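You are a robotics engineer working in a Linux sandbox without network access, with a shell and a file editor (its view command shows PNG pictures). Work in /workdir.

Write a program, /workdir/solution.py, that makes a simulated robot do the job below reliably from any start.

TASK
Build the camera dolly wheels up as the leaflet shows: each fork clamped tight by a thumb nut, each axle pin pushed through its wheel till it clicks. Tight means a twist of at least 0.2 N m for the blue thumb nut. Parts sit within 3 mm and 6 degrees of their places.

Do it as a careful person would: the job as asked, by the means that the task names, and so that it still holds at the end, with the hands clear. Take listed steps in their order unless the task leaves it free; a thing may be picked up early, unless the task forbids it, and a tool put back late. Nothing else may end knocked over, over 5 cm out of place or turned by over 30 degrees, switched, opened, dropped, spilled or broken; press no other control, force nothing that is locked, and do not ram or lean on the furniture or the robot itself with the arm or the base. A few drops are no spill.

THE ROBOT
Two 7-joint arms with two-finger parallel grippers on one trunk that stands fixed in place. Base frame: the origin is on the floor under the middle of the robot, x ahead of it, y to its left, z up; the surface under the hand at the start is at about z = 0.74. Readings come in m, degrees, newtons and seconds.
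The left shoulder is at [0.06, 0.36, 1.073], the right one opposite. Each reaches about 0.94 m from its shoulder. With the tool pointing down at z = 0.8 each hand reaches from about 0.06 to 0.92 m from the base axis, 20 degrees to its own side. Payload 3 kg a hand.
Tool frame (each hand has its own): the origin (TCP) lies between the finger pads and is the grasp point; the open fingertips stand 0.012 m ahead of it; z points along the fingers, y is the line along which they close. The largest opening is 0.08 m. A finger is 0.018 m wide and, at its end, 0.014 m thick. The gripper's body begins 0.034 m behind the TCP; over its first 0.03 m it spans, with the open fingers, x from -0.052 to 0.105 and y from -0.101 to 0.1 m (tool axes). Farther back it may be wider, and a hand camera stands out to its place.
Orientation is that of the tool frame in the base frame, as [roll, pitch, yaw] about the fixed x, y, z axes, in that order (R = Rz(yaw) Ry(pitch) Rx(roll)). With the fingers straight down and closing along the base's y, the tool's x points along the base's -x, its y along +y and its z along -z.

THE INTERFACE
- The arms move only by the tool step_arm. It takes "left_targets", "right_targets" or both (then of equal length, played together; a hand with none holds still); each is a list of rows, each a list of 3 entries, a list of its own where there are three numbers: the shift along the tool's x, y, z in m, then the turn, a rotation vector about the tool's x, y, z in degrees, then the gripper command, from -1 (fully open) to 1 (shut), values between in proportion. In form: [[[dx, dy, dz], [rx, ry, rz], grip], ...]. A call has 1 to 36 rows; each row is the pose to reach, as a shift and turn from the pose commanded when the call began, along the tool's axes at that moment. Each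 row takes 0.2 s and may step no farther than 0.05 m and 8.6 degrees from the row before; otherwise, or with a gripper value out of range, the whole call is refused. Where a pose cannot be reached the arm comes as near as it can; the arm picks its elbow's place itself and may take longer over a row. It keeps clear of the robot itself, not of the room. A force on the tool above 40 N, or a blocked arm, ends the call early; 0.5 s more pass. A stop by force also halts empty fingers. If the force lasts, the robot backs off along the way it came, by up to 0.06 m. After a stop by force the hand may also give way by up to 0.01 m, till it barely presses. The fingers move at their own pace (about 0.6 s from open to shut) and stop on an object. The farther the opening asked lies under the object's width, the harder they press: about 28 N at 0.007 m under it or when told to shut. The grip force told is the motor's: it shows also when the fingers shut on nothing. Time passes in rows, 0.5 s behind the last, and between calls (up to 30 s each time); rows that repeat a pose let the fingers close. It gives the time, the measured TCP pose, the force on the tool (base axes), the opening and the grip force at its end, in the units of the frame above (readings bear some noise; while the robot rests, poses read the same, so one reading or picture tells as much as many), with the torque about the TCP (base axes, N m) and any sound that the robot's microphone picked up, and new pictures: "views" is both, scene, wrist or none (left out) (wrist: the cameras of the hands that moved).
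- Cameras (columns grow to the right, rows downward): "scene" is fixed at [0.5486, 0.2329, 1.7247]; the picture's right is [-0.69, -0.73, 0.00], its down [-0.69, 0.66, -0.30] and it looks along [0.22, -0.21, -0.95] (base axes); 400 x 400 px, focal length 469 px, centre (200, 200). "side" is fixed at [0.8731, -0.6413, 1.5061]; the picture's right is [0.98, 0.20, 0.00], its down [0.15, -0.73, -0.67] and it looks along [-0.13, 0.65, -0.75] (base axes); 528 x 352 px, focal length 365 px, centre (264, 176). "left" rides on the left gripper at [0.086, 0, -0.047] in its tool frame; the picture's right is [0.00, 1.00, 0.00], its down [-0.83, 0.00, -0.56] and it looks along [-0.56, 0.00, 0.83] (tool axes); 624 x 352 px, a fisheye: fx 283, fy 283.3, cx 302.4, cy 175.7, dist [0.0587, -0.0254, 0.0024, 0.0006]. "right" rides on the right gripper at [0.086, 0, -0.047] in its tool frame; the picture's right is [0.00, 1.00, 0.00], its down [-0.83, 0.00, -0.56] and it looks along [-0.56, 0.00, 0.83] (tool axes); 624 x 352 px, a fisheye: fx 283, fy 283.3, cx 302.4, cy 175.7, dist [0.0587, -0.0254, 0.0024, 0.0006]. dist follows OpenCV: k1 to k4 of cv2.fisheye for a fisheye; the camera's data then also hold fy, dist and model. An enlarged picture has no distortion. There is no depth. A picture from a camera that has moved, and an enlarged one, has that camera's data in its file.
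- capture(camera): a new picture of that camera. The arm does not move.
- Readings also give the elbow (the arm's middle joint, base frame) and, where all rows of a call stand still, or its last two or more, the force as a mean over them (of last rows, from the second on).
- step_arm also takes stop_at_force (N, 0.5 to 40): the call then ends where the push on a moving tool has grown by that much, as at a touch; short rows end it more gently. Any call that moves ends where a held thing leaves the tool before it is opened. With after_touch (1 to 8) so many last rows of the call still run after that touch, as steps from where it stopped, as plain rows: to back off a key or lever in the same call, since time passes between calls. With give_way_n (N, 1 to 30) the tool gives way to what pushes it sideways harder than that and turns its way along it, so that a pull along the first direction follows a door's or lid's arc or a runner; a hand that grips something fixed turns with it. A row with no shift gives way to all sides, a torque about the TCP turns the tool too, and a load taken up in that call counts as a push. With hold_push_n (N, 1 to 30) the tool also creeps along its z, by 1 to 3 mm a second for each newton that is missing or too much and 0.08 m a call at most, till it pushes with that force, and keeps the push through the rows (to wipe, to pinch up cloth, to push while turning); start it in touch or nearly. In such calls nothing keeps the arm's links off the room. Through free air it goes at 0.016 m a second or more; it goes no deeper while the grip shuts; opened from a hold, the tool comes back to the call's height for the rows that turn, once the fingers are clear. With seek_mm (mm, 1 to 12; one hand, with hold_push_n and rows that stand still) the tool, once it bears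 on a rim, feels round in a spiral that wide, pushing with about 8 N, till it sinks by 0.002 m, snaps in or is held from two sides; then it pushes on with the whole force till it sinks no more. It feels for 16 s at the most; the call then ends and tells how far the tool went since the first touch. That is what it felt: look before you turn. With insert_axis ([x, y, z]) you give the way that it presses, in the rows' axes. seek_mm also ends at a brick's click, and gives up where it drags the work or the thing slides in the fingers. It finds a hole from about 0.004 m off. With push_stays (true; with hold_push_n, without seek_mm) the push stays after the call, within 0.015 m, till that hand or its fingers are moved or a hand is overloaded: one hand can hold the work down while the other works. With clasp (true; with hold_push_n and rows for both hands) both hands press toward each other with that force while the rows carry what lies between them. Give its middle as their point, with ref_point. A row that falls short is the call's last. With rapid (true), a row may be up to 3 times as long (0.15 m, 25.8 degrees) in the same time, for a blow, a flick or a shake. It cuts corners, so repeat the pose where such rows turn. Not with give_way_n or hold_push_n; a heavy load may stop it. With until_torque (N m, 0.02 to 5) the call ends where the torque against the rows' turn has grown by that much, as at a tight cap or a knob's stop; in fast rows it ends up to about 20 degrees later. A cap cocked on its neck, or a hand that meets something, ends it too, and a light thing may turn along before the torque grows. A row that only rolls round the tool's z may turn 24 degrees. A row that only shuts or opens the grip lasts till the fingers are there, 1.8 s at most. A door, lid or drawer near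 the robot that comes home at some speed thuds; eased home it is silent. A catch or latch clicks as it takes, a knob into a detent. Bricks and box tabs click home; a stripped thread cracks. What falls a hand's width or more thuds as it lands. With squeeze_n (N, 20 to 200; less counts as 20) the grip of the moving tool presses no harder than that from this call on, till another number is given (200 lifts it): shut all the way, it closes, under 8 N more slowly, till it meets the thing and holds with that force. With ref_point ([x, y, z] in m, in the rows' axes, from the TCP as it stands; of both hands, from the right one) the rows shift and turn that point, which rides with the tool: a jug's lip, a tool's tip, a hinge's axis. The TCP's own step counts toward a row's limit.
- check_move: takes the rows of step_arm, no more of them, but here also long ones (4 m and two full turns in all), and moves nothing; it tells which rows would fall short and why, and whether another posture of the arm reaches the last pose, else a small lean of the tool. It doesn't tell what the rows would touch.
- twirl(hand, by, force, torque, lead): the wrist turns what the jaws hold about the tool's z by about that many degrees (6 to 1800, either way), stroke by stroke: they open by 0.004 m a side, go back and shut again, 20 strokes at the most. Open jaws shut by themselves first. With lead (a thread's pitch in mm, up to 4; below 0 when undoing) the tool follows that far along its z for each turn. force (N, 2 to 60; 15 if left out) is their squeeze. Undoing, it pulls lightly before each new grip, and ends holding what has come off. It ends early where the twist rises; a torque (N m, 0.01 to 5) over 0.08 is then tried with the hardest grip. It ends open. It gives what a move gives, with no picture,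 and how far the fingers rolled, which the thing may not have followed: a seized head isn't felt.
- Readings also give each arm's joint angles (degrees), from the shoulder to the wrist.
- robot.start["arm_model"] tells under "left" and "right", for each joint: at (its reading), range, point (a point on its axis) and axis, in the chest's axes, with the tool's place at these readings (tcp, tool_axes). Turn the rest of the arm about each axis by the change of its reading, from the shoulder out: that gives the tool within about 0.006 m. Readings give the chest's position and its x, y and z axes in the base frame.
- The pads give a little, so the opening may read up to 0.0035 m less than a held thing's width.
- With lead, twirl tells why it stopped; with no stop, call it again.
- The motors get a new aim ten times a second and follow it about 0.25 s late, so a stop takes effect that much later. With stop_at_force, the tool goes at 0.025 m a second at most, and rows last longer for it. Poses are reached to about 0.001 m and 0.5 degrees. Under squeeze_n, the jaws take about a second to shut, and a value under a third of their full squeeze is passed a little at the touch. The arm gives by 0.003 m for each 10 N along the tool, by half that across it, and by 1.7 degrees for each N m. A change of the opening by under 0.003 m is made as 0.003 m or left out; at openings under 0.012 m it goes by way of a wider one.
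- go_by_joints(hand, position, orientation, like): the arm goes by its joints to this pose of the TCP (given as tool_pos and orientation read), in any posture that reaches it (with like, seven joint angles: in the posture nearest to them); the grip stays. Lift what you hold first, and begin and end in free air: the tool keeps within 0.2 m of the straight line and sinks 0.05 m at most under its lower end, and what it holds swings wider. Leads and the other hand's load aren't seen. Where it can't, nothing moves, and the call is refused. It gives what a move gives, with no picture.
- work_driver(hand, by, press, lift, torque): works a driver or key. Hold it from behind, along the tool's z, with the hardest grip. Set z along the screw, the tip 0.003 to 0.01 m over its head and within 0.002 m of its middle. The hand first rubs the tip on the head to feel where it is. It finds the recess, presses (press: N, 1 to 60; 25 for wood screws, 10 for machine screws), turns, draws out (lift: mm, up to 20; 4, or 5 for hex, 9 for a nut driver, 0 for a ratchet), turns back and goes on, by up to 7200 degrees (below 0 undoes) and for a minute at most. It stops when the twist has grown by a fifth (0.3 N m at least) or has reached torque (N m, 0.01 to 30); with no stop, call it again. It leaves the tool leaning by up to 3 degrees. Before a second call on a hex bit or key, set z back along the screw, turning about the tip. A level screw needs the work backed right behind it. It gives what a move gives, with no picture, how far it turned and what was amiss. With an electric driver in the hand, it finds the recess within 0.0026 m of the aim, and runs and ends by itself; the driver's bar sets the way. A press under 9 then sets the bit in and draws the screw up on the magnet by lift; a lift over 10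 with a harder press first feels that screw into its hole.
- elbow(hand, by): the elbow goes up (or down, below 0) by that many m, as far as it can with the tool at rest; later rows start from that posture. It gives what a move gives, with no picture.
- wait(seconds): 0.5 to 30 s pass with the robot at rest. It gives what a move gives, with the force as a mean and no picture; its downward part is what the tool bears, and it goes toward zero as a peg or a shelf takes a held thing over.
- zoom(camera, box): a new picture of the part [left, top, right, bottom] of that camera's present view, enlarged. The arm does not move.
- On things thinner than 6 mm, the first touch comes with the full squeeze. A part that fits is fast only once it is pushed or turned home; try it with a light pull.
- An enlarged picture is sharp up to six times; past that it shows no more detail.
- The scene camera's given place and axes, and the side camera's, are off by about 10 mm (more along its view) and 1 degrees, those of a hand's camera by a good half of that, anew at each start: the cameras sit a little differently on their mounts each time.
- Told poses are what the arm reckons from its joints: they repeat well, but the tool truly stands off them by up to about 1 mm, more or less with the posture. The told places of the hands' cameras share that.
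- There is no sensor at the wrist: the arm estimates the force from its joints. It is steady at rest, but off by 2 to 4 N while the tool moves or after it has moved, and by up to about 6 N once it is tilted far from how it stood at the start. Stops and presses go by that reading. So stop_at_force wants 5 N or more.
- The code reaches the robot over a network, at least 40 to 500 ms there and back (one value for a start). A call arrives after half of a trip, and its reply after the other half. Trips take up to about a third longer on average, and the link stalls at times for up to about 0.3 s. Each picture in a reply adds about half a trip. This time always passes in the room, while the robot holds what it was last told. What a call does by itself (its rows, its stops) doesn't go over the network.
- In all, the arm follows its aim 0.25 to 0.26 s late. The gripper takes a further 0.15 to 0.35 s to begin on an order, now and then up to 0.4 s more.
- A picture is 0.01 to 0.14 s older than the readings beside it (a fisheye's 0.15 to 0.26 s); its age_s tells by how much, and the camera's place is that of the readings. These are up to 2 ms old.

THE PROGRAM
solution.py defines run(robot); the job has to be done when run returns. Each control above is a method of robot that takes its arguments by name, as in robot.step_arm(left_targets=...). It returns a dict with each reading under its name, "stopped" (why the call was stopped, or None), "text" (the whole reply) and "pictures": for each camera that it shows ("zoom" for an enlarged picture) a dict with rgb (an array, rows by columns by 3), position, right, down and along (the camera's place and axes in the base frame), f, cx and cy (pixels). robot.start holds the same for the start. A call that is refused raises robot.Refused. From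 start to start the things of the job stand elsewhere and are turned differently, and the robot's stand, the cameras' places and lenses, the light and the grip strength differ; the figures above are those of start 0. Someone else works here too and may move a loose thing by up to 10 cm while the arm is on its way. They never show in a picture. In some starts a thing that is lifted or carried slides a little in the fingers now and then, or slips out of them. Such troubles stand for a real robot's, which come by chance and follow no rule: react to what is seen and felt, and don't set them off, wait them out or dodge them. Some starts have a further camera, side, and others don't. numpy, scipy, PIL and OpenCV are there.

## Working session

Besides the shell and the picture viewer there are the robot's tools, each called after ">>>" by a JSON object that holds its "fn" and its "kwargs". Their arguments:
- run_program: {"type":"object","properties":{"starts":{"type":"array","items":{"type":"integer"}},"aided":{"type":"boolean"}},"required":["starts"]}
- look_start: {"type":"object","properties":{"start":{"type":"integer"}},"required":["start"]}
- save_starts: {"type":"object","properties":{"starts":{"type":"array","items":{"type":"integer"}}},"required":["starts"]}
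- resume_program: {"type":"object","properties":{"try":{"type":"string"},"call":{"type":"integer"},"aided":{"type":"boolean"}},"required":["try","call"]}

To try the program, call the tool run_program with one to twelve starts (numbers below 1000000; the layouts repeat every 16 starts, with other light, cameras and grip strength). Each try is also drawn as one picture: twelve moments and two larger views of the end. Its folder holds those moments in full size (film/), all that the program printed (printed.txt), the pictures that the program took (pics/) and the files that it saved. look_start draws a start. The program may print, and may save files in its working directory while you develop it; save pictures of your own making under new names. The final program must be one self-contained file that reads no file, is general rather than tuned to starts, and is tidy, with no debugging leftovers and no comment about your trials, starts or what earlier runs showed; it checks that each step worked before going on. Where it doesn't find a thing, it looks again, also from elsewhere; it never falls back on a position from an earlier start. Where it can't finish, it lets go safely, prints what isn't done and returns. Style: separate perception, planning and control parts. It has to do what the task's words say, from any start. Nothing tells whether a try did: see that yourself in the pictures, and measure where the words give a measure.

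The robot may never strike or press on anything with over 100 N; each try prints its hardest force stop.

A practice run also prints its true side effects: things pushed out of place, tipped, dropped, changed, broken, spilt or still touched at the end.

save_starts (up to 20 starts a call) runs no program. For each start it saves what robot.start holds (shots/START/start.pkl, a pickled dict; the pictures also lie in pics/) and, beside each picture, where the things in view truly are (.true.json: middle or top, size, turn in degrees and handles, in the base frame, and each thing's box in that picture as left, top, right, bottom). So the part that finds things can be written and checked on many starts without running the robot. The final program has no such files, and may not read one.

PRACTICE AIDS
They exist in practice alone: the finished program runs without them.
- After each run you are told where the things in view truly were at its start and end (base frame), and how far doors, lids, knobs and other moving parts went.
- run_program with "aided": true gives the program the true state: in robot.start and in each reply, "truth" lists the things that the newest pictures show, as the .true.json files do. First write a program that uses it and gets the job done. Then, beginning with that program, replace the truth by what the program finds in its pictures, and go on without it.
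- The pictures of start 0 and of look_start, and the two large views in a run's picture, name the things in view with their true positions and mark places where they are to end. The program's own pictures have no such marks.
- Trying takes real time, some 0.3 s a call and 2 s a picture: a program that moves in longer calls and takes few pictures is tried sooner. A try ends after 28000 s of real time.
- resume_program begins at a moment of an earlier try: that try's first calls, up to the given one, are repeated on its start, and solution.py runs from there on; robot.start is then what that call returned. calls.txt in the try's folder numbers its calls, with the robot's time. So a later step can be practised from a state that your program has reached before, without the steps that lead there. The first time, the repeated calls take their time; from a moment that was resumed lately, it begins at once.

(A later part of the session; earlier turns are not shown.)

```bash
cd /workdir && cat src/30_planning.py src/32_grasps.py
```

```text
# ----------------------------------------------------------------------------------------------
# Planning: what the arms reach and what is known of the table
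# ----------------------------------------------------------------------------------------------

SHOULDER = (60.0, 360.0, 1073.0)
WRIST_BACK = 207.0
WRIST_ASIDE = 88.0
ARM_SPAN = 703.0
ROLL_MIDDLE = -45.0
ROLL_SPAN = 150.0
MOST_INWARD = 26.0

STEPS = ("fork", "nut", "wheel", "pin")
SEATS = {"fork": pose(), "nut": pose((0, 0, NUT_SEAT_Z)), "wheel": pose((SLOT_X, 0, AXLE_Z)),
         "pin": pose((WALLS[-1], 0, AXLE_Z))}

# The room that a rack takes round a part that it holds: along x, along y, and its height.
RACKS = {"wheel": ((-28, 28), (-34, 34), 22), "pin": ((-62, 46), (-30, 30), 0)}


class Reach:
    """Which tool poses an arm can take, and lines between them that keep its wrist in range."""

    def __init__(self, sign):
        self.sign = sign
        self.shoulder = np.array(SHOULDER) * (1, sign, 1)

    def excess(self, tool):
        """By how much a pose lies too far out; negative if it is within reach."""
        offset = tool[:3, 3] - WRIST_BACK * tool[:3, 2] - self.shoulder
        along = offset @ tool[:3, 2]
        return np.hypot(along, np.linalg.norm(offset - along * tool[:3, 2]) - WRIST_ASIDE) - ARM_SPAN

    def middle_heading(self, tool):
        return bearing(tool[:3, 3] - self.shoulder) + self.sign * ROLL_MIDDLE

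    def roll(self, tool):
        """The wrist's roll from the middle of its range, counted like a heading."""
        return wrapped(heading_of(tool) - self.middle_heading(tool))

    def twist(self, tool):
        """How far the hand is turned from looking straight out from the shoulder."""
        return abs(self.roll(tool) + self.sign * ROLL_MIDDLE)

    def allows(self, *tools):
        for tool in tools:
            outward, sideways, _ = np.degrees(tool[:3, 2] @ pose(yaw=bearing(tool[:3, 3] - self.shoulder))[:3, :3])
            if self.excess(tool) > 0 or outward < -MOST_INWARD or abs(self.roll(tool)) > ROLL_SPAN - abs(sideways):
                return False
        return True

    def path(self, corners, stride):
        """Poses along straight lines through the corners, in steps that the robot takes."""
        poses = []
        for start, end in zip(corners[:-1], corners[1:]):
            first, last = (self.middle_heading(tool) + self.roll(tool) for tool in (start, end))
            tilt_from, tilt_to = inverse(pose(start[:3, 3], first)) @ start, inverse(pose(end[:3, 3], last)) @ end
            tilt, shift = difference(tilt_from, tilt_to), end[:3, 3] - start[:3, 3]
            angle = abs(last - first) + np.linalg.norm(tilt)
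            count = int(np.ceil(max(np.linalg.norm(shift) / stride, angle / 8.3) - 1e-6))
            for share in np.arange(1, count + 1) / max(count, 1):
                frame = pose(start[:3, 3] + share * shift, first + share * (last - first))
                poses.append(frame @ nudged(tilt_from, share * tilt))
        return poses or [corners[-1]]


class Site:
    """One corner of the deck: the kinds of part mounted there, and whether the next is set on already."""

    def __init__(self, end, side):
        self.offset = pose((end * STUD_AT[0], side * STUD_AT[1], DECK_TOP), 0 if end > 0 else 180)
        self.landmarks = SHAPES["deck"].around(apply(self.offset, 25 * X), 62.0)
        self.name = ("near " if side > 0 else "far ") + ("left" if end > 0 else "right")
        self.parts = []
        self.begun = False


class Bench:
    """What is known of the things on the table."""

    def __init__(self):
        self.deck = None
        self.sites = [Site(end, side) for side in (1, -1) for end in (1, -1)]
        self.loose = {kind: [] for kind in STEPS}
        self.racked = []
        self.vanished = []
        self.failed_poses = []

    def seat(self, site, kind="fork"):
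        return self.deck @ site.offset @ SEATS[kind]

    def due(self, kind):
        """The sites that are ready for a part of this kind."""
        return [site for site in self.sites if len(site.parts) == STEPS.index(kind)]

    def lacks(self, kind):
        """Whether fewer parts of a kind are known than are still needed."""
        return len(self.loose[kind]) < sum(kind not in site.parts and not site.begun for site in self.sites)

    def mounted(self):
        return [(kind, self.seat(site, kind)) for site in self.sites for kind in site.parts]

    def things(self, without=None):
        """The kinds and poses of all that is known, but for one loose part."""
        loose = [(kind, part) for kind in STEPS for part in self.loose[kind] if part is not without]
        return [("deck", self.deck)] + self.mounted() + loose

    def knows(self, kind, part):
        return any(other == kind and overlap(kind, part, frame) for other, frame in self.things())

    def letdowns(self, kind, part):
        """How often a close look has not borne out a part that seemed to lie there."""
        return sum(other == kind and overlap(kind, part, frame) for other, frame in self.vanished)

    def failures(self, tool):
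        """How often the hand has come to grief at about this pose."""
        return sum(within(failed, tool, 12.0, 25.0) for failed in self.failed_poses)

    def note(self, kind, part):
        self.loose[kind].append(part)
        if kind in RACKS and is_at_rest(kind, part):
            self.racked.append((kind, part))

    def site_holding(self, kind, part):
        """The site on whose stud this nut sits or in whose fork this pin sticks, if any."""
        for site in self.due(kind) if kind in ("nut", "pin") else []:
            seat, axis = self.seat(site, kind), 2 if kind == "nut" else 0
            offset = difference(seat, part)[:3]
            if (seat[:3, axis] @ part[:3, axis] > 0.95 and -6 < offset[axis] < (14 if kind == "nut" else 30)
                    and np.linalg.norm(np.delete(offset, axis)) < 8):
                return site
        return None

    def forget(self, kind, part, gone=False):
        """Strikes a loose part off the list, and the rack round it if it is gone from its place."""
        self.loose[kind] = [other for other in self.loose[kind] if other is not part]
        self.racked = [entry for entry in self.racked if not (gone and entry[1] is part)]

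    def rack_points(self):
        points = [np.zeros((0, 3))]
        for kind, part in self.racked:
            xs, ys, top = RACKS[kind]
            grid = itertools.product(np.linspace(*xs, 11), np.linspace(*ys, 9), [top - REST_Z[kind]])
            points.append(apply(part, list(grid)))
        return np.vstack(points)

    def obstacles(self, without=None):
        """Points on everything but one loose part."""
        points = [apply(frame, SHAPES[kind].points) for kind, frame in self.things(without)]
        return np.vstack(points + [self.rack_points()])


# ----------------------------------------------------------------------------------------------
# Planning: grasps and moves
# ----------------------------------------------------------------------------------------------

# A grip is the tool's pose in a part's frame. These are the ones with which the parts are mounted.
GRIPS = {"fork": [tool_pose((SLOT_X, 0, 30.0), heading) for heading in (90, -90)],
         "nut": [tool_pose((0, 0, z), 0) for z in (16.0, 18.5)],
         "wheel": [tool_pose((0, 0, 23.0), heading) for heading in (90, -90)],
         "pin": [tool_pose((PIN_HEAD / 2, 0, z), 180) for z in (6.5, 8.0)]}
WIDTHS = {"fork": 30.0, "nut": 25.0, "wheel": 18.0, "pin": 15.0}
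SEAT_YAWS = {"fork": (0,), "nut": (90, -90), "wheel": (0, 180), "pin": (0,)}
HOVERS = {"fork": (-34, 0, -22), "nut": (-12, 0, -24), "wheel": (-22, 0, -42), "pin": (-35, 0, -48)}

# Where a toppled part can be pinched: the point, the line along which the fingers close, the width.
PINCHES = {"fork": [((SLOT_X, 0, z), X, 30.0) for z in (18, 30)] + [((x, 0, 2), Y, 38.0) for x in (12, 26)],
           "nut": [((0, 0, 10), Y, 25.0)],
           "wheel": [((0, 0, 12), X, 18.0), ((0, 0, 0), Y, 50.0)],
           "pin": [((PIN_HEAD / 2, 0, 0), Y, 15.0)]}

HAND_BOXES = [((-52, -101, -110), (52, 101, -34)), ((0, -35, -80), (105, 35, -34))]
GAPE = 13.0
LOOK_HEIGHT = 62.0
MOST_LEAN = 45

Grasp = namedtuple("Grasp", "cost tool grip width")


def hand_boxes(width):
    """The room that the hand takes when it is opened for a thing of this width."""
    return np.array(gripper_shape(width + GAPE).boxes + HAND_BOXES, float)


def hand_bottom(tool, width):
    return tool[2, 3] + (hand_boxes(width) * tool[2, :3]).min(1).sum(1).min()


def clearance(tool, width, obstacles):
    """The least room between the open hand and the obstacles."""
    points = apply(inverse(tool), obstacles)
    points = points[np.abs(points).max(1) < 135]
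    gaps = [np.maximum(np.maximum(low - points, points - high), 0) for low, high in hand_boxes(width)]
    return np.linalg.norm(gaps, axis=2).min(initial=25.0)


def spins(kind, part):
    """The poses of a part that cannot be told from this one."""
    if kind == "fork":
        return [part]
    axis = part[:3, 2 if kind == "nut" else 0]
    level = unit(np.cross(Z, axis) + 1e-6 * np.cross(axis, X))
    if kind == "nut":
        first = pose(part[:3, 3], rotation=np.column_stack([np.cross(level, axis), level, axis]))
        return [first @ pose(yaw=angle) for angle in range(0, 360, 15)]
    first = pose(part[:3, 3], rotation=np.column_stack([axis, level, np.cross(axis, level)]))
    near_top = np.arange(-MOST_LEAN, MOST_LEAN + 1, 5 if kind == "wheel" else 2.5)
    return [first @ turn(angle * X) for angle in (near_top if abs(axis[2]) < 0.3 else range(0, 360, 15))]


def tilt_of(kind, part):
    """How far a part is tipped from the way that it is mounted."""
    upright = part[2, 2] if kind in ("fork", "nut") else np.hypot(part[2, 1], part[2, 2])
    return np.degrees(np.arccos(np.clip(upright, -1, 1)))


def can_approach(reach, tool):
    return reach.allows(tool, tool @ pose(-LOOK_HEIGHT * Z), shifted(tool, 32 * Z))


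def grasp_cost(bench, reach, tool, room):
    """What speaks against a grasp: little room, a leaning or twisted hand, and having failed before."""
    return 0.5 * max(0, 10 - room) ** 2 + lean_of(tool) / 2 + reach.twist(tool) / 30 + 40 * bench.failures(tool)


def mounting_grasps(bench, reach, kind, part):
    """The grasps of a loose part with which it can be mounted straight away."""
    obstacles, floor, width, grasps = bench.obstacles(part), lowest(kind, part), WIDTHS[kind], []
    for spun, grip in itertools.product(spins(kind, part), GRIPS[kind]):
        tool, shallow = spun @ grip, grip[2, 3] - GRIPS[kind][0][2, 3]
        if lean_of(tool) < MOST_LEAN + 1 and can_approach(reach, tool) and hand_bottom(tool, width) > floor - 1.2:
            room = clearance(tool, width, obstacles)
            if room >= 2:
                grasps.append(Grasp(grasp_cost(bench, reach, tool, room) + 12 * shallow, tool, grip, width))
    return grasps


def laying(kind, grip, width):
    """How a held part is laid down most nearly upright: the cost, the tool's lean and its height."""
    options = []
    for lean in range(-MOST_LEAN - 10, MOST_LEAN + 1, 5):
        tool = tool_pose((0, 0, 0), 0, lean)
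        part = tool @ inverse(grip)
        bottom = lowest(kind, part)
        drop = max(0.0, bottom - hand_bottom(tool, width) + 1.5)
        options.append((tilt_of(kind, part) + 3 * drop + (lean / 20) ** 2, lean, TABLE_Z - bottom + drop))
    return cheapest(options)


def pinch_poses(kind, part):
    """Tool poses that pinch a part however it lies, clear of what it lies on, each with the width."""
    floor = lowest(kind, part) + 2.0
    for spun, (point, line, width), sign in itertools.product(spins(kind, part), PINCHES[kind], (1, -1)):
        across = sign * spun[:3, :3] @ line
        if abs(across[2]) > 0.35 or (kind == "wheel" and width < 20 and spun[2, 2] < 0.995):
            continue
        down = unit(across[2] * across - Z)
        plumb = pose(apply(spun, point), rotation=np.column_stack([np.cross(across, down), across, down]))
        for lean in (-50, -40, -30, -15, 0, 15, 25, 30, 35):
            tool = plumb @ turn(-lean * Y)
            rise = max(0.0, floor - hand_bottom(tool, width))
            if rise * abs(tool[2, 0]) < 7.5 and rise * abs(tool[2, 2]) < 10:
                yield shifted(tool, rise * Z), width


def righting_grasps(bench, reach, kind, part):
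    """The grasps of a loose part with which it can be laid down elsewhere, as upright as may be."""
    obstacles, grasps = np.vstack([bench.obstacles(part), apply(part, SHAPES[kind].points)]), []
    for tool, width in pinch_poses(kind, part):
        if can_approach(reach, tool):
            grip, room = inverse(part) @ tool, clearance(tool, width, obstacles)
            cost = grasp_cost(bench, reach, tool, room) + 2 * laying(kind, grip, width)[0] + 60 * (room < 1)
            grasps.append(Grasp(cost, tool, grip, width))
    return grasps


def any_grasps(bench, reach, kind, part):
    return mounting_grasps(bench, reach, kind, part) or righting_grasps(bench, reach, kind, part)


def placings(reach, kind, seat, grip):
    """The turns of a part about the vertical with which an arm can bring it to its seat, each with a cost."""
    options = []
    for yaw in SEAT_YAWS[kind]:
        tool = seat @ pose(yaw=yaw) @ grip
        if reach.allows(tool, tool @ pose(HOVERS[kind])):
            options.append((-reach.roll(tool) if kind == "nut" else reach.twist(tool), yaw))
    return options


def grasps_for(bench, reach, kind, site, grasps):
    return [grasp for grasp in grasps if placings(reach, kind, bench.seat(site, kind), grasp.grip)]


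def next_move(bench, arms, kind, active):
    """The cheapest way to mount one more part of a kind: the cost, the arm, the loose part and the site."""
    moves, midline = [], bench.deck[1, 3]
    for arm, part in itertools.product(arms, bench.loose[kind]):
        grasps, place = mounting_grasps(bench, arm.reach, kind, part), middle(kind, part)
        for site in bench.due(kind):
            grasp, seat = cheapest(grasps_for(bench, arm.reach, kind, site, grasps)), bench.seat(site)[:3, 3]
            if grasp:
                across = sum(max(0, -arm.reach.sign * (spot[1] - midline)) for spot in (place, seat))
                order = abs(place[1] - midline) if kind == "fork" else 10 * (arm is not active)
                moves.append((grasp.cost + across + order + seat[0] / 20, arm, part, site))
    return cheapest(moves)


def next_shift(bench, arms, kind, parts):
    """The cheapest way to take up one of these parts so as to lay it down better: the cost, arm and part."""
    return cheapest((grasp.cost, arm, part) for arm, part in itertools.product(arms, parts)
                    for grasp in any_grasps(bench, arm.reach, kind, part))


def spare_place(bench, arm, users):
    """The tool's pose for laying the held part on a free spot, if it can be within one of these arms' reach."""
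    kind, grip, width = arm.load
    _, lean, height = laying(kind, grip, width)
    obstacles, spots, options = bench.obstacles(), [], []
    for spot in itertools.product(range(610, 881, 30), range(-420, 421, 30), [TABLE_Z]):
        room = np.linalg.norm(obstacles[:, :2] - spot[:2], axis=1).min() - RADII[kind]
        excess = min(user.reach.excess(tool_pose(spot + 20 * Z, 0)) for user in users)
        if room > 8 and not intrusion([bench.deck], [spot], 0) and arm.reach.excess(tool_pose(spot, 0)) < 0:
            way = np.linalg.norm(spot - arm.tool[:3, 3])
            spots.append((way / 8 + max(0, 55 - room) + 2 * max(0, excess + 25) + max(0, 660 - spot[0]) / 5, spot))
    for (cost, spot), heading in itertools.product(sorted(spots)[:15], range(0, 360, 30)):
        tool = tool_pose((0, 0, height), heading, lean)
        tool = shifted(tool, (spot - middle(kind, tool @ inverse(grip))) * (1, 1, 0))
        if can_approach(arm.reach, tool):
            cramped = 0.5 * max(0, 15 - clearance(tool, width, obstacles)) ** 2
            rolled = abs(abs(arm.reach.roll(tool)) - 75) / 15
            options.append((cost + cramped + rolled + 40 * bench.failures(tool), tool))
    return cheapest(options)
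```

```bash
cd /workdir && cat src/35_drag.py src/40_control.py src/50_lookout.py
```

```text
# ----------------------------------------------------------------------------------------------
# Planning: drawing the deck within reach
# ----------------------------------------------------------------------------------------------

DRAG_RADIUS = 130.0
NEAREST_DECK_X = 665.0
REACH_MARGIN = 15.0
WORK_SPOTS = ((0, 0, 19), (SLOT_X, 0, 30), (WALLS[-1] + PIN_SHAFT + 20, 0, 38))

Pull = namedtuple("Pull", "cost arm site grip width shift in_the_way")


def site_excess(deck, site, arm):
    """By how much the work at a site lies beyond an arm's reach."""
    return max(arm.reach.excess(tool_pose(spot, 0)) for spot in apply(deck @ site.offset, WORK_SPOTS))


def own_arm(deck, site, arms):
    """The arm on the side to which a site's fork points."""
    return max(arms, key=lambda arm: arm.reach.sign * (deck @ site.offset)[1, 0])


def dragged(deck, site, shift, steps=5):
    """The deck's poses as it is pulled along a straight line: it swings about a stud, not about a fork."""
    poses, stud = [], site.offset[:3, 3] * (1, 1, 0)
    for _ in range(steps):
        lever, step = deck[:3, :3] @ stud, shift / steps
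        swing = np.degrees((lever[0] * step[1] - lever[1] * step[0]) / (DRAG_RADIUS ** 2 + lever @ lever))
        deck = pose(deck[:3, 3] + lever + step, yaw_of(deck) + swing * ("nut" not in site.parts)) @ pose(-stud)
        poses.append(deck)
    return poses


def intrusion(decks, points, margin):
    """How far the deck, grown by a margin, runs into a set of points."""
    depths = [(np.add(DECK_HALF, margin) - np.abs(apply(inverse(deck), points)[:, :2])).min(1) for deck in decks]
    return np.max(depths, initial=0.0)


def handles(site):
    """The grips by which the deck can be pulled at a site, and the width that they hold."""
    if "nut" not in site.parts:
        return [tool_pose((0, 0, 17.5), heading) for heading in (0, 180)], 2 * STUD_RADIUS
    return ([] if "pin" in site.parts else GRIPS["fork"]), WIDTHS["fork"]


def next_pull(bench, arms, kind):
    """The pull that best brings the sites within reach while the deck runs into little."""
    loose = [(other, part, apply(part, SHAPES[other].points[::4])) for other in STEPS for part in bench.loose[other]
             if other not in RACKS]
    racks, pulls = bench.rack_points()[::3], []
    for site, shift in itertools.product(bench.sites, itertools.product(range(-168, 1, 12), range(-84, 85, 12))):
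        shift, (grips, width) = np.r_[shift, 0.0], handles(site)
        tools = [(arm, grip, bench.seat(site) @ grip) for arm in arms for grip in grips]
        holds = [(arm.reach.twist(tool) / 60 + max(0, -arm.reach.sign * tool[1, 3]) / 10, arm, grip)
                 for arm, grip, tool in tools if arm.reach.allows(tool, shifted(tool, shift))]
        decks = dragged(bench.deck, site, shift) if holds else None
        if not holds or decks[-1][0, 3] < NEAREST_DECK_X:
            continue
        short = {other: site_excess(decks[-1], other, own_arm(decks[-1], other, arms)) + REACH_MARGIN
                 for other in bench.sites}
        if min(short[other] for other in bench.due(kind)) > 0:
            continue
        depths = [(intrusion(decks, points, 8), other, part) for other, part, points in loose]
        cost, arm, grip = cheapest(holds)
        cost += sum(25 + excess / 2 for excess in short.values() if excess > 0) + np.linalg.norm(shift) / 10
        cost += 3 * sum(depth for depth, _, _ in depths) + 10 * intrusion(decks, racks, 4)
        cost += 0.3 * sum(intrusion(decks[-1:], points, 45) for _, _, points in loose)
        cost += 0.4 * abs(yaw_of(decks[-1]) - 90)
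        pulls.append(Pull(cost, arm, site, grip, width, shift, [entry[1:] for entry in depths if entry[0] > 14]))
    return cheapest(pulls)


# ----------------------------------------------------------------------------------------------
# Control
# ----------------------------------------------------------------------------------------------

CLEAR_Z = 811.0
FULL_OPENING = 80.0
TOUCH_N = 8.0

Load = namedtuple("Load", "kind grip width")


class Mishap(Exception):
    """A step went wrong in a way that a fresh look and another go may mend."""


class Arm:
    """One arm with its gripper and its camera."""

    def __init__(self, robot, side):
        self.robot, self.side = robot, side
        self.reach = Reach(1 if side == "left" else -1)
        self.lens = robot.start["pictures"][side]
        self.mount = NOMINAL_MOUNT
        self.grip = -1.0
        self.load = None
        self._read(robot.start)
        self.came_from = self.tool

    def _read(self, reply):
        rotation = Rotation.from_euler("xyz", reply[self.side + "_orientation"], degrees=True).as_matrix()
        self.tool = pose(1000 * np.array(reply[self.side + "_tool_pos"]), rotation=rotation)
        self.width = 1000 * reply[self.side + "_width"]
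        self.squeeze = reply[self.side + "_grasp_force"]
        self.wrist = reply[self.side + "_joint angles"][6]
        self.stopped, self.text = reply.get("stopped"), reply.get("text", "")

    def _call(self, control, **arguments):
        try:
            return getattr(self.robot, control)(**arguments)
        except self.robot.Refused as refusal:
            raise Mishap(f"the robot refused a call: {refusal}") from refusal

    def play(self, steps, **options):
        """Runs one call of steps, each from the pose commanded now; true if nothing stopped it."""
        rows = [[np.divide(step[:3], 1000).tolist(), np.array(step[3:], float).tolist(), self.grip] for step in steps]
        self.came_from = self.tool
        self._read(self._call("step_arm", **{self.side + "_targets": rows}, views="none", **options))
        if self.load and self.width < 4:
            kind, self.load = self.load.kind, None
            raise Mishap(f"a {kind} slipped from the fingers")
        return not self.stopped

    def follow(self, poses, **options):
        """Runs through poses and comes to rest at the last; true if nothing stopped it."""
        poses, start = list(poses) + [poses[-1]], self.tool
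        for first in range(0, len(poses), 20):
            batch = poses[first:first + 20]
            if not self.play([difference(start, frame) for frame in batch], **options):
                return False
            start = batch[-1]
        return True

    def move(self, *targets, stride=35.0):
        """Straight lines through free air."""
        if not self.follow(self.reach.path([self.tool, *targets], min(stride, 25.0) if self.load else stride)):
            raise Mishap(f"the {self.side} arm was stopped: {self.stopped}")
        if not within(self.tool, targets[-1], 9.0, 6.0):
            raise Mishap(f"the {self.side} arm fell short of its aim")

    def hang(self, tool):
        """How far the fingers, or what they hold, reach below the tool's point."""
        bottom = lowest(self.load.kind, tool @ inverse(self.load.grip)) if self.load else np.inf
        return max(20.0, tool[2, 3] - bottom)

    def travel(self, target, height=CLEAR_Z):
        """Up till everything passes over a height, across, and down to the target."""
        ends = [] if within(self.tool, target, 15.0, 20.0) else [self.tool, target]
        self.move(*[shifted(end, max(0.0, height + self.hang(end) - end[2, 3]) * Z) for end in ends], target)

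    def feel(self, target, force=TOUCH_N):
        """Slowly along a line till the target or a touch; how far short of the target it ended."""
        self.follow(self.reach.path([self.tool, target], 4.0), stop_at_force=force)
        return np.linalg.norm(target[:3, 3] - self.tool[:3, 3])

    def seek(self):
        """Feels round for a hole with what the fingers hold."""
        self.play([np.zeros(6)] * 2, hold_push_n=TOUCH_N, seek_mm=3)

    def lift(self, height):
        self.move(shifted(self.tool, height * Z), stride=15.0)

    def preshape(self, opening):
        """Sets the opening that the jaws take during the next move."""
        self.grip = float(np.clip(1 - 2 * opening / FULL_OPENING, -1, 1))

    def jaws(self, opening, **options):
        self.preshape(opening)
        self.play([np.zeros(6)] * 2, **options)

    def let_go(self):
        """Opens just enough and draws the fingers back."""
        self.load = None
        self.jaws(max(self.width + 10, 20))
        self.move(self.tool @ pose(-40 * Z), stride=15.0)

    def roll_left(self, way):
        """How far the wrist can still roll, clockwise (1) or back (-1)."""
        return ROLL_SPAN + way * self.reach.sign * (self.wrist - ROLL_MIDDLE)

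    def screw(self, angle, advance):
        """Rolls the hand about its fingers while it advances along them."""
        count = max(1, int(np.ceil(abs(angle) / 22)))
        if not self.play([np.array([0, 0, advance, 0, 0, angle]) * (k + 1) / count for k in range(count)]):
            raise Mishap(f"the {self.side} arm was stopped: {self.stopped}")

    def tighten(self, torque):
        """Turns what is between the jaws a little; whether the twist rose to the torque."""
        self._read(self._call("twirl", hand=self.side, by=60, force=60, torque=torque))
        self.preshape(self.width)
        return "rose to the torque" in self.text

    def park(self):
        self.travel(tool_pose((520, 400 * self.reach.sign, 960), 0), height=880)

    def aimed(self, point, distance, heading, lean):
        """The tool pose from which the camera looks straight at a point; headings count toward the other arm."""
        tool = tool_pose((0, 0, 0), -self.reach.sign * heading, lean)
        return shifted(tool, point - apply(tool @ self.mount, distance * Z))

    def look(self, point, radius):
        """An enlarged view of what lies within a radius of a point."""
        local = apply(inverse(self.tool @ self.mount), point)
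        size = np.array(self.lens["rgb"].shape[1::-1])
        half = int(np.clip(self.lens["f"] * np.arctan2(radius, np.linalg.norm(local)), 50, size[1] // 2 - 1))
        centre = np.clip(lens_project(self.lens, local).astype(int), half, size - half)
        reply = self._call("zoom", camera=self.side, box=np.r_[centre - half, centre + half].tolist())
        return View(reply["pictures"]["zoom"], self.tool, self.mount, self.width)


# ----------------------------------------------------------------------------------------------
# The job: looking
# ----------------------------------------------------------------------------------------------

# A view is given by the hand's heading and lean, and maybe by the camera's distance.
VIEW_ANGLES = ((0, -10), (65, -5), (-30, 0), (135, -8), (25, 12))
CALIBRATION_VIEWS = ((0, 0, 150), (90, -25, 240), (180, 0, 150), (100, 10, 170), (20, -25, 200))
OVERVIEWS = ((745, 0, 0, -14), (700, 50, 60, -8), (790, -40, -35, -5))
STATIONS = {"left": (270.0, 20.0), "right": (-330.0, -80.0)}
SWEEP = [np.array([x, y, TABLE_Z]) for x in (650, 830) for y in range(-420, 421, 140)]
FOUND = 0.5

# The axis along which each kind of part goes to its seat, and how far from it the part may still be.
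WAYS = {"nut": (Z, 9), "wheel": (Z, 4), "pin": (X, 28)}


class Lookout:
    """Takes the hands' cameras about and keeps the bench up to date with what they show."""

    def __init__(self, arms, bench):
        self.arms, self.bench = arms, bench
        self.active = arms[0]
        self.angles = deque(VIEW_ANGLES)

    def use(self, arm):
        """Clears the table for one arm."""
        if arm is not self.active:
            self.active.park()
        self.active = arm
        return arm

    def look_down(self, point, distance, radius):
        """A view of a spot, each time from another side, by the hand in use if that one gets there."""
        others = [arm for arm in self.arms if arm is not self.active and not self.active.load]
        self.angles.rotate(-1)
        for arm, angles in itertools.product([self.active] + others, self.angles):
            tool = arm.aimed(point, distance, *angles)
            if arm.reach.allows(tool) and arm.reach.sign * tool[1, 3] > -190:
                if not arm.load:
                    arm.preshape(FULL_OPENING)
                self.use(arm).travel(tool)
                return arm.look(point, radius)
        return None

    def overview(self, arm, variant):
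        """Wide views of an arm's half of the table, from the outside inward."""
        x, aside, heading, lean = OVERVIEWS[variant % len(OVERVIEWS)]
        views = []
        for y in STATIONS[arm.side]:
            point = np.array([x, y + aside * arm.reach.sign, TABLE_Z])
            self.use(arm).travel(arm.aimed(point, 340, heading, lean))
            views.append(arm.look(point, 200))
        return views

    def calibrate(self, arm, fork):
        """Finds how the hand's camera is mounted, from a fork seen from several sides."""
        sightings, misfit = [], 0.0
        for heading, lean, distance in CALIBRATION_VIEWS:
            point = middle("fork", fork)
            tool = arm.aimed(point, distance, heading, lean)
            if misfit <= 0.6 and arm.reach.allows(tool):
                arm.travel(tool)
                view = arm.look(point, 65)
                score, seen = relocate(view, SHAPES["fork"], fork, point, FREE, slack=18)
                if score >= FOUND:
                    sightings.append((view, seen))
                    arm.mount, fork, misfit = solve_mount(sightings)
        if len(sightings) < 4 or misfit > 0.6:
            arm.mount = NOMINAL_MOUNT
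        return arm.mount is not NOMINAL_MOUNT

    def calibrated_overview(self, arm):
        for variant in range(5):
            views = self.overview(arm, variant)
            found = (detect(view, "fork", LEVEL, 3) for view in views[::-1])
            forks = next(filter(None, ([fork for score, fork in each if score >= FOUND] for each in found)), [])
            if forks and self.calibrate(arm, forks[variant // 2 % len(forks)]):
                for view in views:
                    view.remount(arm.mount)
                return views
        raise Mishap(f"the {arm.side} camera could not be calibrated")

    def survey(self):
        """Calibrates both cameras and finds the deck and the loose parts."""
        for arm in self.arms[::-1]:
            arm.park()
        views = [view for arm in self.arms for view in self.calibrated_overview(arm)]
        if not any(self.note_deck(view, FOUND) for view in views[::-2]):
            self.find_deck()
        for kind in STEPS:
            found = [entry for view in views for entry in detect(view, kind) if entry[0] >= SEEN]
            for _, part in leaders(found, len(self.bench.sites), partial(overlap, kind)):
                self.bench.note(kind, at_rest(kind, part))

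    def note_deck(self, view, least):
        score, deck = best_of(detect(view, "deck", count=2), (0, None))
        if score >= least:
            before = 90 if self.bench.deck is None else yaw_of(self.bench.deck)
            self.bench.deck = at_rest("deck", deck) @ pose(yaw=180 * (abs(wrapped(yaw_of(deck) - before)) > 90))
        return score >= least

    def find_deck(self):
        point = np.array([770.0, -30.0, TABLE_Z]) if self.bench.deck is None else self.bench.deck[:3, 3]
        for distance in (320, 340, 380, 400, 420):
            view = self.look_down(point, distance, 220)
            if view and self.note_deck(view, GLIMPSED):
                return
        raise Mishap("the deck was not found")

    def search(self, kind, spots):
        """Looks for a missing part near these spots, then all over the table; whether it was found."""
        bench = self.bench
        for spot in spots + sorted(SWEEP, key=lambda place: np.linalg.norm(place - spots[0])):
            point = np.r_[np.clip(spot[:2], (610, -440), (880, 440)), TABLE_Z + 15]
            view = self.look_down(point, 230, 135)
            found = detect_stray(view, kind, bench.things(), point) if view else []
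            score, part = best_of([(score - 0.06 * bench.letdowns(kind, part), part) for score, part in found
                                   if not bench.knows(kind, part)], (0, None))
            if score >= FOUND:
                site = bench.site_holding(kind, part)
                if site:
                    site.begun = True
                else:
                    bench.note(kind, part)
                return True
        return False

    def refind(self, arm, kind, part):
        """The pose of a loose part from close by."""
        bench, shape, point = self.bench, SHAPES[kind], middle(kind, part)
        bench.forget(kind, part, gone=True)
        view = arm.look(point, RADII[kind] + 20).behind(bench.things())
        score, seen = relocate(view, shape, part, point) if is_at_rest(kind, part) else (0, None)
        if score < PLAIN:
            free_score, free = relocate(view, shape, part, point, FREE)
            score, seen = (free_score, free) if free_score > score + 0.1 else (score, seen)
        if score < SEEN or not shows_colour(view, kind, seen):
            bench.vanished.append((kind, part))
            raise Mishap(f"a {kind} is no longer where it was")
        bench.note(kind, seen)
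        return seen

    def locate_site(self, view, site):
        """Renews the deck's pose from a close view of one of its sites; whether the view shows that."""
        bench, seat = self.bench, self.bench.seat(site)
        view = view.behind([(kind, frame) for kind, frame in bench.mounted() if not np.allclose(frame, seat)])
        if site.parts:
            score, fork = relocate(view, SHAPES["fork"], seat, seat[:3, 3])
            deck, least = fork @ inverse(site.offset), SEEN
        else:
            (score, deck), least = relocate(view, site.landmarks, bench.deck, seat[:3, 3]), GLIMPSED
        if score >= least:
            stud = np.r_[apply(deck, site.offset[:3, 3])[:2], TABLE_Z + DECK_TOP]
            bench.deck = pose(stud, yaw_of(deck)) @ pose(-site.offset[:3, 3])
        return score >= least

    def locate_load_and_site(self, arm, site):
        """Renews the grip on the held part and the pose of the site below; whether that was seen."""
        kind, part = arm.load.kind, arm.tool @ inverse(arm.load.grip)
        view = arm.look((apply(self.bench.seat(site), (30, 0, 10)) + middle(kind, part)) / 2, 78)
        score, part = held_pose(view, kind, part)
        if score < GLIMPSED or abs(arm.width - arm.load.width) > 3:
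            raise Mishap(f"the {kind} does not sit in the fingers")
        arm.load = arm.load._replace(grip=inverse(part) @ arm.tool)
        if not self.locate_site(view.behind([(kind, part)]), site):
            return False
        if kind == "pin" and not shows_colour(view, "wheel", self.bench.seat(site, "wheel")):
            site.parts.pop()
            raise Mishap(f"the wheel is gone from the {site.name} site")
        return True

    def pin_depth(self, arm, site):
        """How deep the held pin is in its fork, which may have been pushed along instead."""
        seat, pin = self.bench.seat(site, "wheel"), arm.tool @ inverse(arm.load.grip)
        view = arm.look(seat[:3, 3], 60).behind([("pin", pin)])
        score, step = along_its_way(view, "wheel", seat, -X, 24)
        proud = difference(self.bench.seat(site, "pin"), pin)[0] - (step[0] if score >= SEEN else 0)
        return PIN_SHAFT - proud

    def inspect(self, arm, site, kind):
        """Looks down on a site for the part that was set on; the step by which it lies from its seat."""
        bench = self.bench
        tools = [(abs(heading), bench.seat(site) @ tool_pose((35, -15 * np.sign(heading), 95), heading))
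                 for heading in (90, -90, 60, -60)]
        tools.sort(key=lambda entry: (-entry[0], abs(arm.reach.roll(entry[1]) - arm.reach.roll(arm.tool))))
        for tool in filter(arm.reach.allows, (tool for _, tool in tools)):
            arm.travel(tool)
            view, seat, score = arm.look(apply(bench.seat(site), (40, 0, 22)), 70), bench.seat(site, kind), 0
            if kind == "fork":
                score, fork = relocate(view.behind(bench.mounted()), SHAPES[kind], seat, seat[:3, 3], FREE)
                step = difference(seat, fork)
            elif self.locate_site(view.behind([(kind, seat)]), site):
                score, step = along_its_way(view.behind(bench.mounted()), kind, bench.seat(site, kind), *WAYS[kind])
            if score >= SEEN:
                return step
        raise Mishap(f"no {kind} is seen at the {site.name} site")
```

```bash
cd /workdir && cat src/60_job.py
```

```text
# ----------------------------------------------------------------------------------------------
# The job: handling
# ----------------------------------------------------------------------------------------------

HOVER_CHANGES = ((0, 0, 0), (-6, 14, -8), (6, -14, -16), (0, 0, -25))
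THREAD_PITCH = 1.25
ADVANCE_PER_TURN = 1.05
NUT_GRIP_Z = 21.0
NUT_SQUEEZE_N = 35
TIGHT_NM = 0.22


class Fitter:
    """Takes parts up and mounts them."""

    def __init__(self, lookout):
        self.lookout, self.bench = lookout, lookout.bench

    @contextmanager
    def trying(self, tool):
        """Remembers a pose of the hand if it leads to a mishap, so that another is chosen next."""
        try:
            yield
        except Mishap:
            self.bench.failed_poses.append(tool)
            raise

    def hover_over(self, arm, grasp):
        self.lookout.use(arm).preshape(grasp.width + GAPE)
        with self.trying(grasp.tool):
            arm.travel(grasp.tool @ pose(-LOOK_HEIGHT * Z))

    def grab(self, arm, tool, width, name):
        """Goes down round a thing and shuts the fingers on it."""
        arm.move(tool @ pose(-28 * Z))
        if arm.feel(tool) > 3 and arm.feel(tool) > 3:
            raise Mishap(f"the fingers met something on the way to a {name}")
        arm.jaws(0)
        if abs(arm.width - width) > 4:
            raise Mishap(f"the fingers missed a {name}")

    def take(self, arm, kind, part, choices):
        """Takes a loose part up by the best of the grasps that a function lists for its pose."""
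        grasp = cheapest(choices(part))
        for _ in range(3):
            self.hover_over(arm, grasp)
            part = self.lookout.refind(arm, kind, part)
            planned, grasp = grasp, cheapest(choices(part))
            if not grasp:
                raise Mishap(f"a {kind} cannot be grasped as it lies")
            if within(planned.tool, grasp.tool, 10.0, 20.0):
                break
        else:
            self.hover_over(arm, grasp)
        with self.trying(grasp.tool):
            self.grab(arm, grasp.tool, grasp.width, kind)
        self.bench.forget(kind, part)
        arm.load = Load(kind, grasp.grip, grasp.width)
        arm.lift(32)

    def lay_down(self, arm):
        """Lays the held part on a free spot of the table."""
        bench, kind = self.bench, arm.load.kind
        users = [own_arm(bench.deck, site, self.lookout.arms) for site in bench.sites if kind not in site.parts]
        place = spare_place(bench, arm, users or [arm])
        if not place:
            raise Mishap(f"there is no room to lay a {kind} down")
        with self.trying(place[1]):
            arm.travel(shifted(place[1], 25 * Z))
        arm.feel(shifted(place[1], -4 * Z))
        arm.let_go()

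    def bring(self, arm, site):
        """Carries the held part near its site and looks at both; the tool's pose that would seat the part."""
        bench, kind = self.bench, arm.load.kind
        for attempt, change in enumerate(HOVER_CHANGES):
            placing = cheapest(placings(arm.reach, kind, bench.seat(site, kind), arm.load.grip))
            if not placing:
                raise Mishap(f"the {site.name} site is out of reach")
            spin = pose(yaw=placing[1])
            arm.travel(bench.seat(site, kind) @ spin @ arm.load.grip @ pose(np.add(HOVERS[kind], change)))
            if self.lookout.locate_load_and_site(arm, site):
                tool = bench.seat(site, kind) @ spin @ arm.load.grip
                if lean_of(tool) > 12:
                    raise Mishap(f"the {kind} has swung in the fingers")
                return tool
            if attempt % 2 == 0:
                self.lookout.find_deck()
        if site.parts == ["fork"]:
            site.parts.pop()
        raise Mishap(f"the {site.name} site was not seen")

    def set_down(self, arm, site, rest, start, allowance, seek=False):
        """Lowers the held part from a height over where it is to rest till it bears there."""
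        for _ in range(3):
            tool = shifted(self.bring(arm, site), rest * Z)
            arm.move(shifted(tool, (start + 6) * Z))
            arm.move(shifted(tool, start * Z))
            arm.feel(shifted(tool, -4 * Z))
            if seek and arm.tool[2, 3] - tool[2, 3] > allowance:
                arm.seek()
            if arm.tool[2, 3] - tool[2, 3] <= allowance:
                return
            arm.lift(tool[2, 3] + start + 6 - arm.tool[2, 3])
        raise Mishap(f"the {arm.load.kind} does not go into its seat at the {site.name} site")

    def place_fork(self, arm, site):
        self.set_down(arm, site, 0, STUD_HEIGHT + 2, 1.8, seek=True)

    def finish_fork(self, arm, site):
        step = np.abs(self.lookout.inspect(arm, site, "fork"))
        if step[2] > 2 or step[3:5].max() > 2.5 or step[:2].max() > 6 or step[5] > 6:
            raise Mishap(f"the fork is not seated at the {site.name} site")

    def place_nut(self, arm, site):
        """Sets the nut on its stud and starts it on the thread."""
        self.set_down(arm, site, STUD_HEIGHT - NUT_SEAT_Z, 3, 1.8)
        stud, start = pose(self.bench.seat(site)[:3, 3]), shifted(arm.tool, -1.5 * Z)
        turns = [pose(-THREAD_PITCH * angle / 360 * Z, -angle) for angle in np.arange(0, max(arm.roll_left(1), 1), 7.5)]
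        arm.follow([stud @ step @ inverse(stud) @ start for step in turns])

    def finish_nut(self, arm, site):
        tight = False
        for _ in range(5):
            height = self.lookout.inspect(arm, site, "nut")[2]
            if tight and height < 1.0:
                return
            tight = self.run_nut_down(arm, site, height)
        raise Mishap(f"the nut at the {site.name} site does not get tight")

    def run_nut_down(self, arm, site, height):
        """Turns a nut down from a height over its seat till the pads slip on it; whether it is tight then."""
        place = apply(self.bench.seat(site, "nut"), NUT_GRIP_Z * Z)
        tool = tool_pose(place, arm.reach.middle_heading(pose(place)) + ROLL_SPAN - 5)
        opening, due = WIDTHS["nut"] + 7.5, 360 * (max(height, 0) / ADVANCE_PER_TURN + 0.4)
        arm.preshape(opening + 1)
        arm.travel(tool @ pose(-32 * Z))
        arm.jaws(opening + 1, squeeze_n=NUT_SQUEEZE_N)
        self.grab(arm, tool, WIDTHS["nut"], "nut")
        while due > 0:
            angle = arm.roll_left(1)
            arm.screw(angle, 1.0)
            due -= max(angle, 90)
            arm.jaws(opening)
            arm.screw(-arm.roll_left(-1) if due > 0 else -120, -1.0)
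            if due > 0:
                arm.jaws(0)
                if abs(arm.width - WIDTHS["nut"]) > 4:
                    raise Mishap("the fingers lost a nut")
        arm.jaws(opening, squeeze_n=200)
        tight = arm.tighten(TIGHT_NM)
        arm.lift(40)
        return tight

    def place_wheel(self, arm, site):
        self.set_down(arm, site, 0, FORK_TOP + WHEEL_RADIUS - AXLE_Z + 2, 5)

    def finish_wheel(self, arm, site):
        if np.abs(self.lookout.inspect(arm, site, "wheel")[:3]).max() > 3:
            raise Mishap(f"the wheel does not lie in its fork at the {site.name} site")

    def place_pin(self, arm, site):
        """Pushes the pin into fork and wheel from outside, as far as it slides freely."""
        for _ in range(3):
            tool, outward = self.bring(arm, site), self.bench.seat(site)[:3, 0]
            start = shifted(tool, (PIN_SHAFT + 10) * outward)
            arm.move(shifted(start, 45 * Z), start)
            arm.move(shifted(tool, (PIN_SHAFT + 3) * outward))
            arm.feel(shifted(tool, (PIN_SHAFT - 22) * outward), 15)
            if self.lookout.pin_depth(arm, site) >= 8:
                return
            arm.move(start, shifted(start, 45 * Z), stride=15.0)
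        raise Mishap(f"the pin does not go into the fork at the {site.name} site")

    def finish_pin(self, arm, site):
        for _ in range(4):
            proud = self.lookout.inspect(arm, site, "pin")[0]
            if proud < 1.0:
                return
            self.squeeze_pin(arm, site, proud)
        raise Mishap(f"the pin at the {site.name} site does not click home")

    def squeeze_pin(self, arm, site, proud):
        """Presses a pin home between one finger on its head and one behind the fork."""
        seat = self.bench.seat(site)
        heading = 90 * np.sign(wrapped(heading_of(arm.tool) - yaw_of(seat)))
        tool = seat @ tool_pose(((WALLS[0] + WALLS[-1] + PIN_HEAD + proud) / 2, 0, AXLE_Z + 16), heading)
        arm.jaws(FULL_OPENING, squeeze_n=200)
        arm.move(shifted(tool, 25 * Z))
        if arm.feel(tool) > 3 and arm.feel(tool) > 3:
            raise Mishap("the fingers met something on the way to a pin")
        arm.preshape(0)
        arm.follow([shifted(arm.tool, -share * proud / 2 * seat[:3, 0]) for share in (0, 0, 0.3, 0.6, 1, 1, 1, 1)])
        arm.jaws(0)
        arm.let_go()

    def draw_deck(self, pull):
        """Pulls the deck over the table by one of its studs or forks."""
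        bench, arm, site = self.bench, self.lookout.use(pull.arm), pull.site
        arm.preshape(pull.width + GAPE + 3)
        arm.travel(bench.seat(site) @ pull.grip @ pose(-LOOK_HEIGHT * Z))
        if not self.lookout.locate_site(arm.look(apply(bench.seat(site), (25, 0, 10)), 75), site):
            raise Mishap("the deck is no longer where it was")
        self.grab(arm, bench.seat(site) @ pull.grip, pull.width, "stud")
        arm.move(shifted(arm.tool, pull.shift + 2 * unit(pull.shift)), stride=10.0)
        bench.deck = dragged(bench.deck, site, pull.shift)[-1]
        arm.let_go()
        self.lookout.find_deck()


# ----------------------------------------------------------------------------------------------
# The job: the leaflet's steps in order
# ----------------------------------------------------------------------------------------------

PATIENCE = 16


class Job:
    def __init__(self, robot):
        self.arms = [Arm(robot, side) for side in ("left", "right")]
        self.bench = Bench()
        self.lookout = Lookout(self.arms, self.bench)
        self.fitter = Fitter(self.lookout)
        self.spots = [np.array([750.0, 0.0, TABLE_Z])]

    def note_spots(self):
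        """Notes where the hand in use has just been, as the likeliest places of a part that goes missing."""
        here, before = (tool[:3, 3] for tool in (self.lookout.active.tool, self.lookout.active.came_from))
        self.spots = [here + min(50, np.linalg.norm(before - here)) * unit(before - here), here, (here + before) / 2]

    def mount(self, arm, kind, part, site):
        def choices(frame):
            return grasps_for(self.bench, arm.reach, kind, site, mounting_grasps(self.bench, arm.reach, kind, frame))

        self.fitter.take(arm, kind, part, choices)
        getattr(self.fitter, "place_" + kind)(arm, site)
        arm.let_go()
        self.finish(arm, kind, site)

    def finish(self, arm, kind, site):
        site.begun = False
        getattr(self.fitter, "finish_" + kind)(self.lookout.use(arm), site)
        site.parts.append(kind)

    def shift(self, kind, parts):
        """Lays one of these parts down again: upright, out of the way and within reach."""
        plan = next_shift(self.bench, self.arms, kind, parts)
        if not plan:
            raise Mishap(f"no {kind} can be grasped")
        _, arm, part = plan
        self.fitter.take(arm, kind, part, partial(any_grasps, self.bench, arm.reach, kind))
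        self.fitter.lay_down(arm)
        self.note_spots()

    def make_way(self, kind):
        """Draws the deck nearer if no site that is due is within reach, else lays a part down better."""
        bench, arms = self.bench, self.arms
        if all(site_excess(bench.deck, site, own_arm(bench.deck, site, arms)) > -3 for site in bench.due(kind)):
            pull = next_pull(bench, arms, kind)
            if not pull:
                raise Mishap("the deck cannot be drawn within reach")
            if pull.in_the_way:
                self.shift(pull.in_the_way[0][0], [pull.in_the_way[0][1]])
            else:
                self.fitter.draw_deck(pull)
        else:
            awkward = [part for part in bench.loose[kind]
                       if not any(mounting_grasps(bench, arm.reach, kind, part) for arm in arms)]
            self.shift(kind, awkward or bench.loose[kind])

    def advance(self):
        """Does the one thing that is next; false if a part is nowhere to be found."""
        bench = self.bench
        for kind in filter(bench.lacks, STEPS):
            return self.lookout.search(kind, self.spots) or self.lookout.search(kind, self.spots)
        kind = next(filter(bench.due, STEPS))
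        begun = [site for site in bench.due(kind) if site.begun]
        move = None if begun else next_move(bench, self.arms, kind, self.lookout.active)
        if begun:
            self.finish(own_arm(bench.deck, begun[0], self.arms), kind, begun[0])
        elif move:
            self.mount(move[1], kind, *move[2:])
        else:
            self.make_way(kind)
        return True

    def free_hand(self):
        """Lays down or lets go what the hand in use holds, and raises it."""
        arm = self.lookout.active
        if arm.load:
            arm.lift(max(0.0, CLEAR_Z + arm.hang(arm.tool) - arm.tool[2, 3]))
            self.fitter.lay_down(arm)
            self.note_spots()
        elif arm.squeeze > 5 and arm.width > 4:
            arm.let_go()
        elif arm.tool[2, 3] < CLEAR_Z + 20:
            arm.move(arm.tool @ pose(-30 * Z), stride=15.0)

    def build(self):
        """Works through the steps for as long as it gets on."""
        shaken, most, idle = False, 0, 0
        while any(map(self.bench.due, STEPS)) and idle < PATIENCE:
            try:
                if shaken:
                    self.free_hand()
                    self.lookout.find_deck()
                shaken = False
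                if not self.advance():
                    return
            except Mishap as mishap:
                print(f"Looking again: {mishap}.")
                if not shaken:
                    self.note_spots()
                shaken = True
            count = len(self.bench.mounted())
            most, idle = max(most, count), 0 if count > most else idle + 1

    def withdraw(self):
        for action in (self.free_hand, self.lookout.active.park):
            try:
                action()
            except Mishap as mishap:
                print(f"While withdrawing, {mishap}.")


def run(robot):
    job = Job(robot)
    try:
        job.lookout.survey()
        job.build()
    except Mishap as mishap:
        print(f"Giving up: {mishap}.")
    job.withdraw()
    for site in job.bench.sites:
        missing = [kind for kind in STEPS if kind not in site.parts]
        if missing:
            print(f"Not done at the {site.name} site: {', '.join(missing)}.")
```

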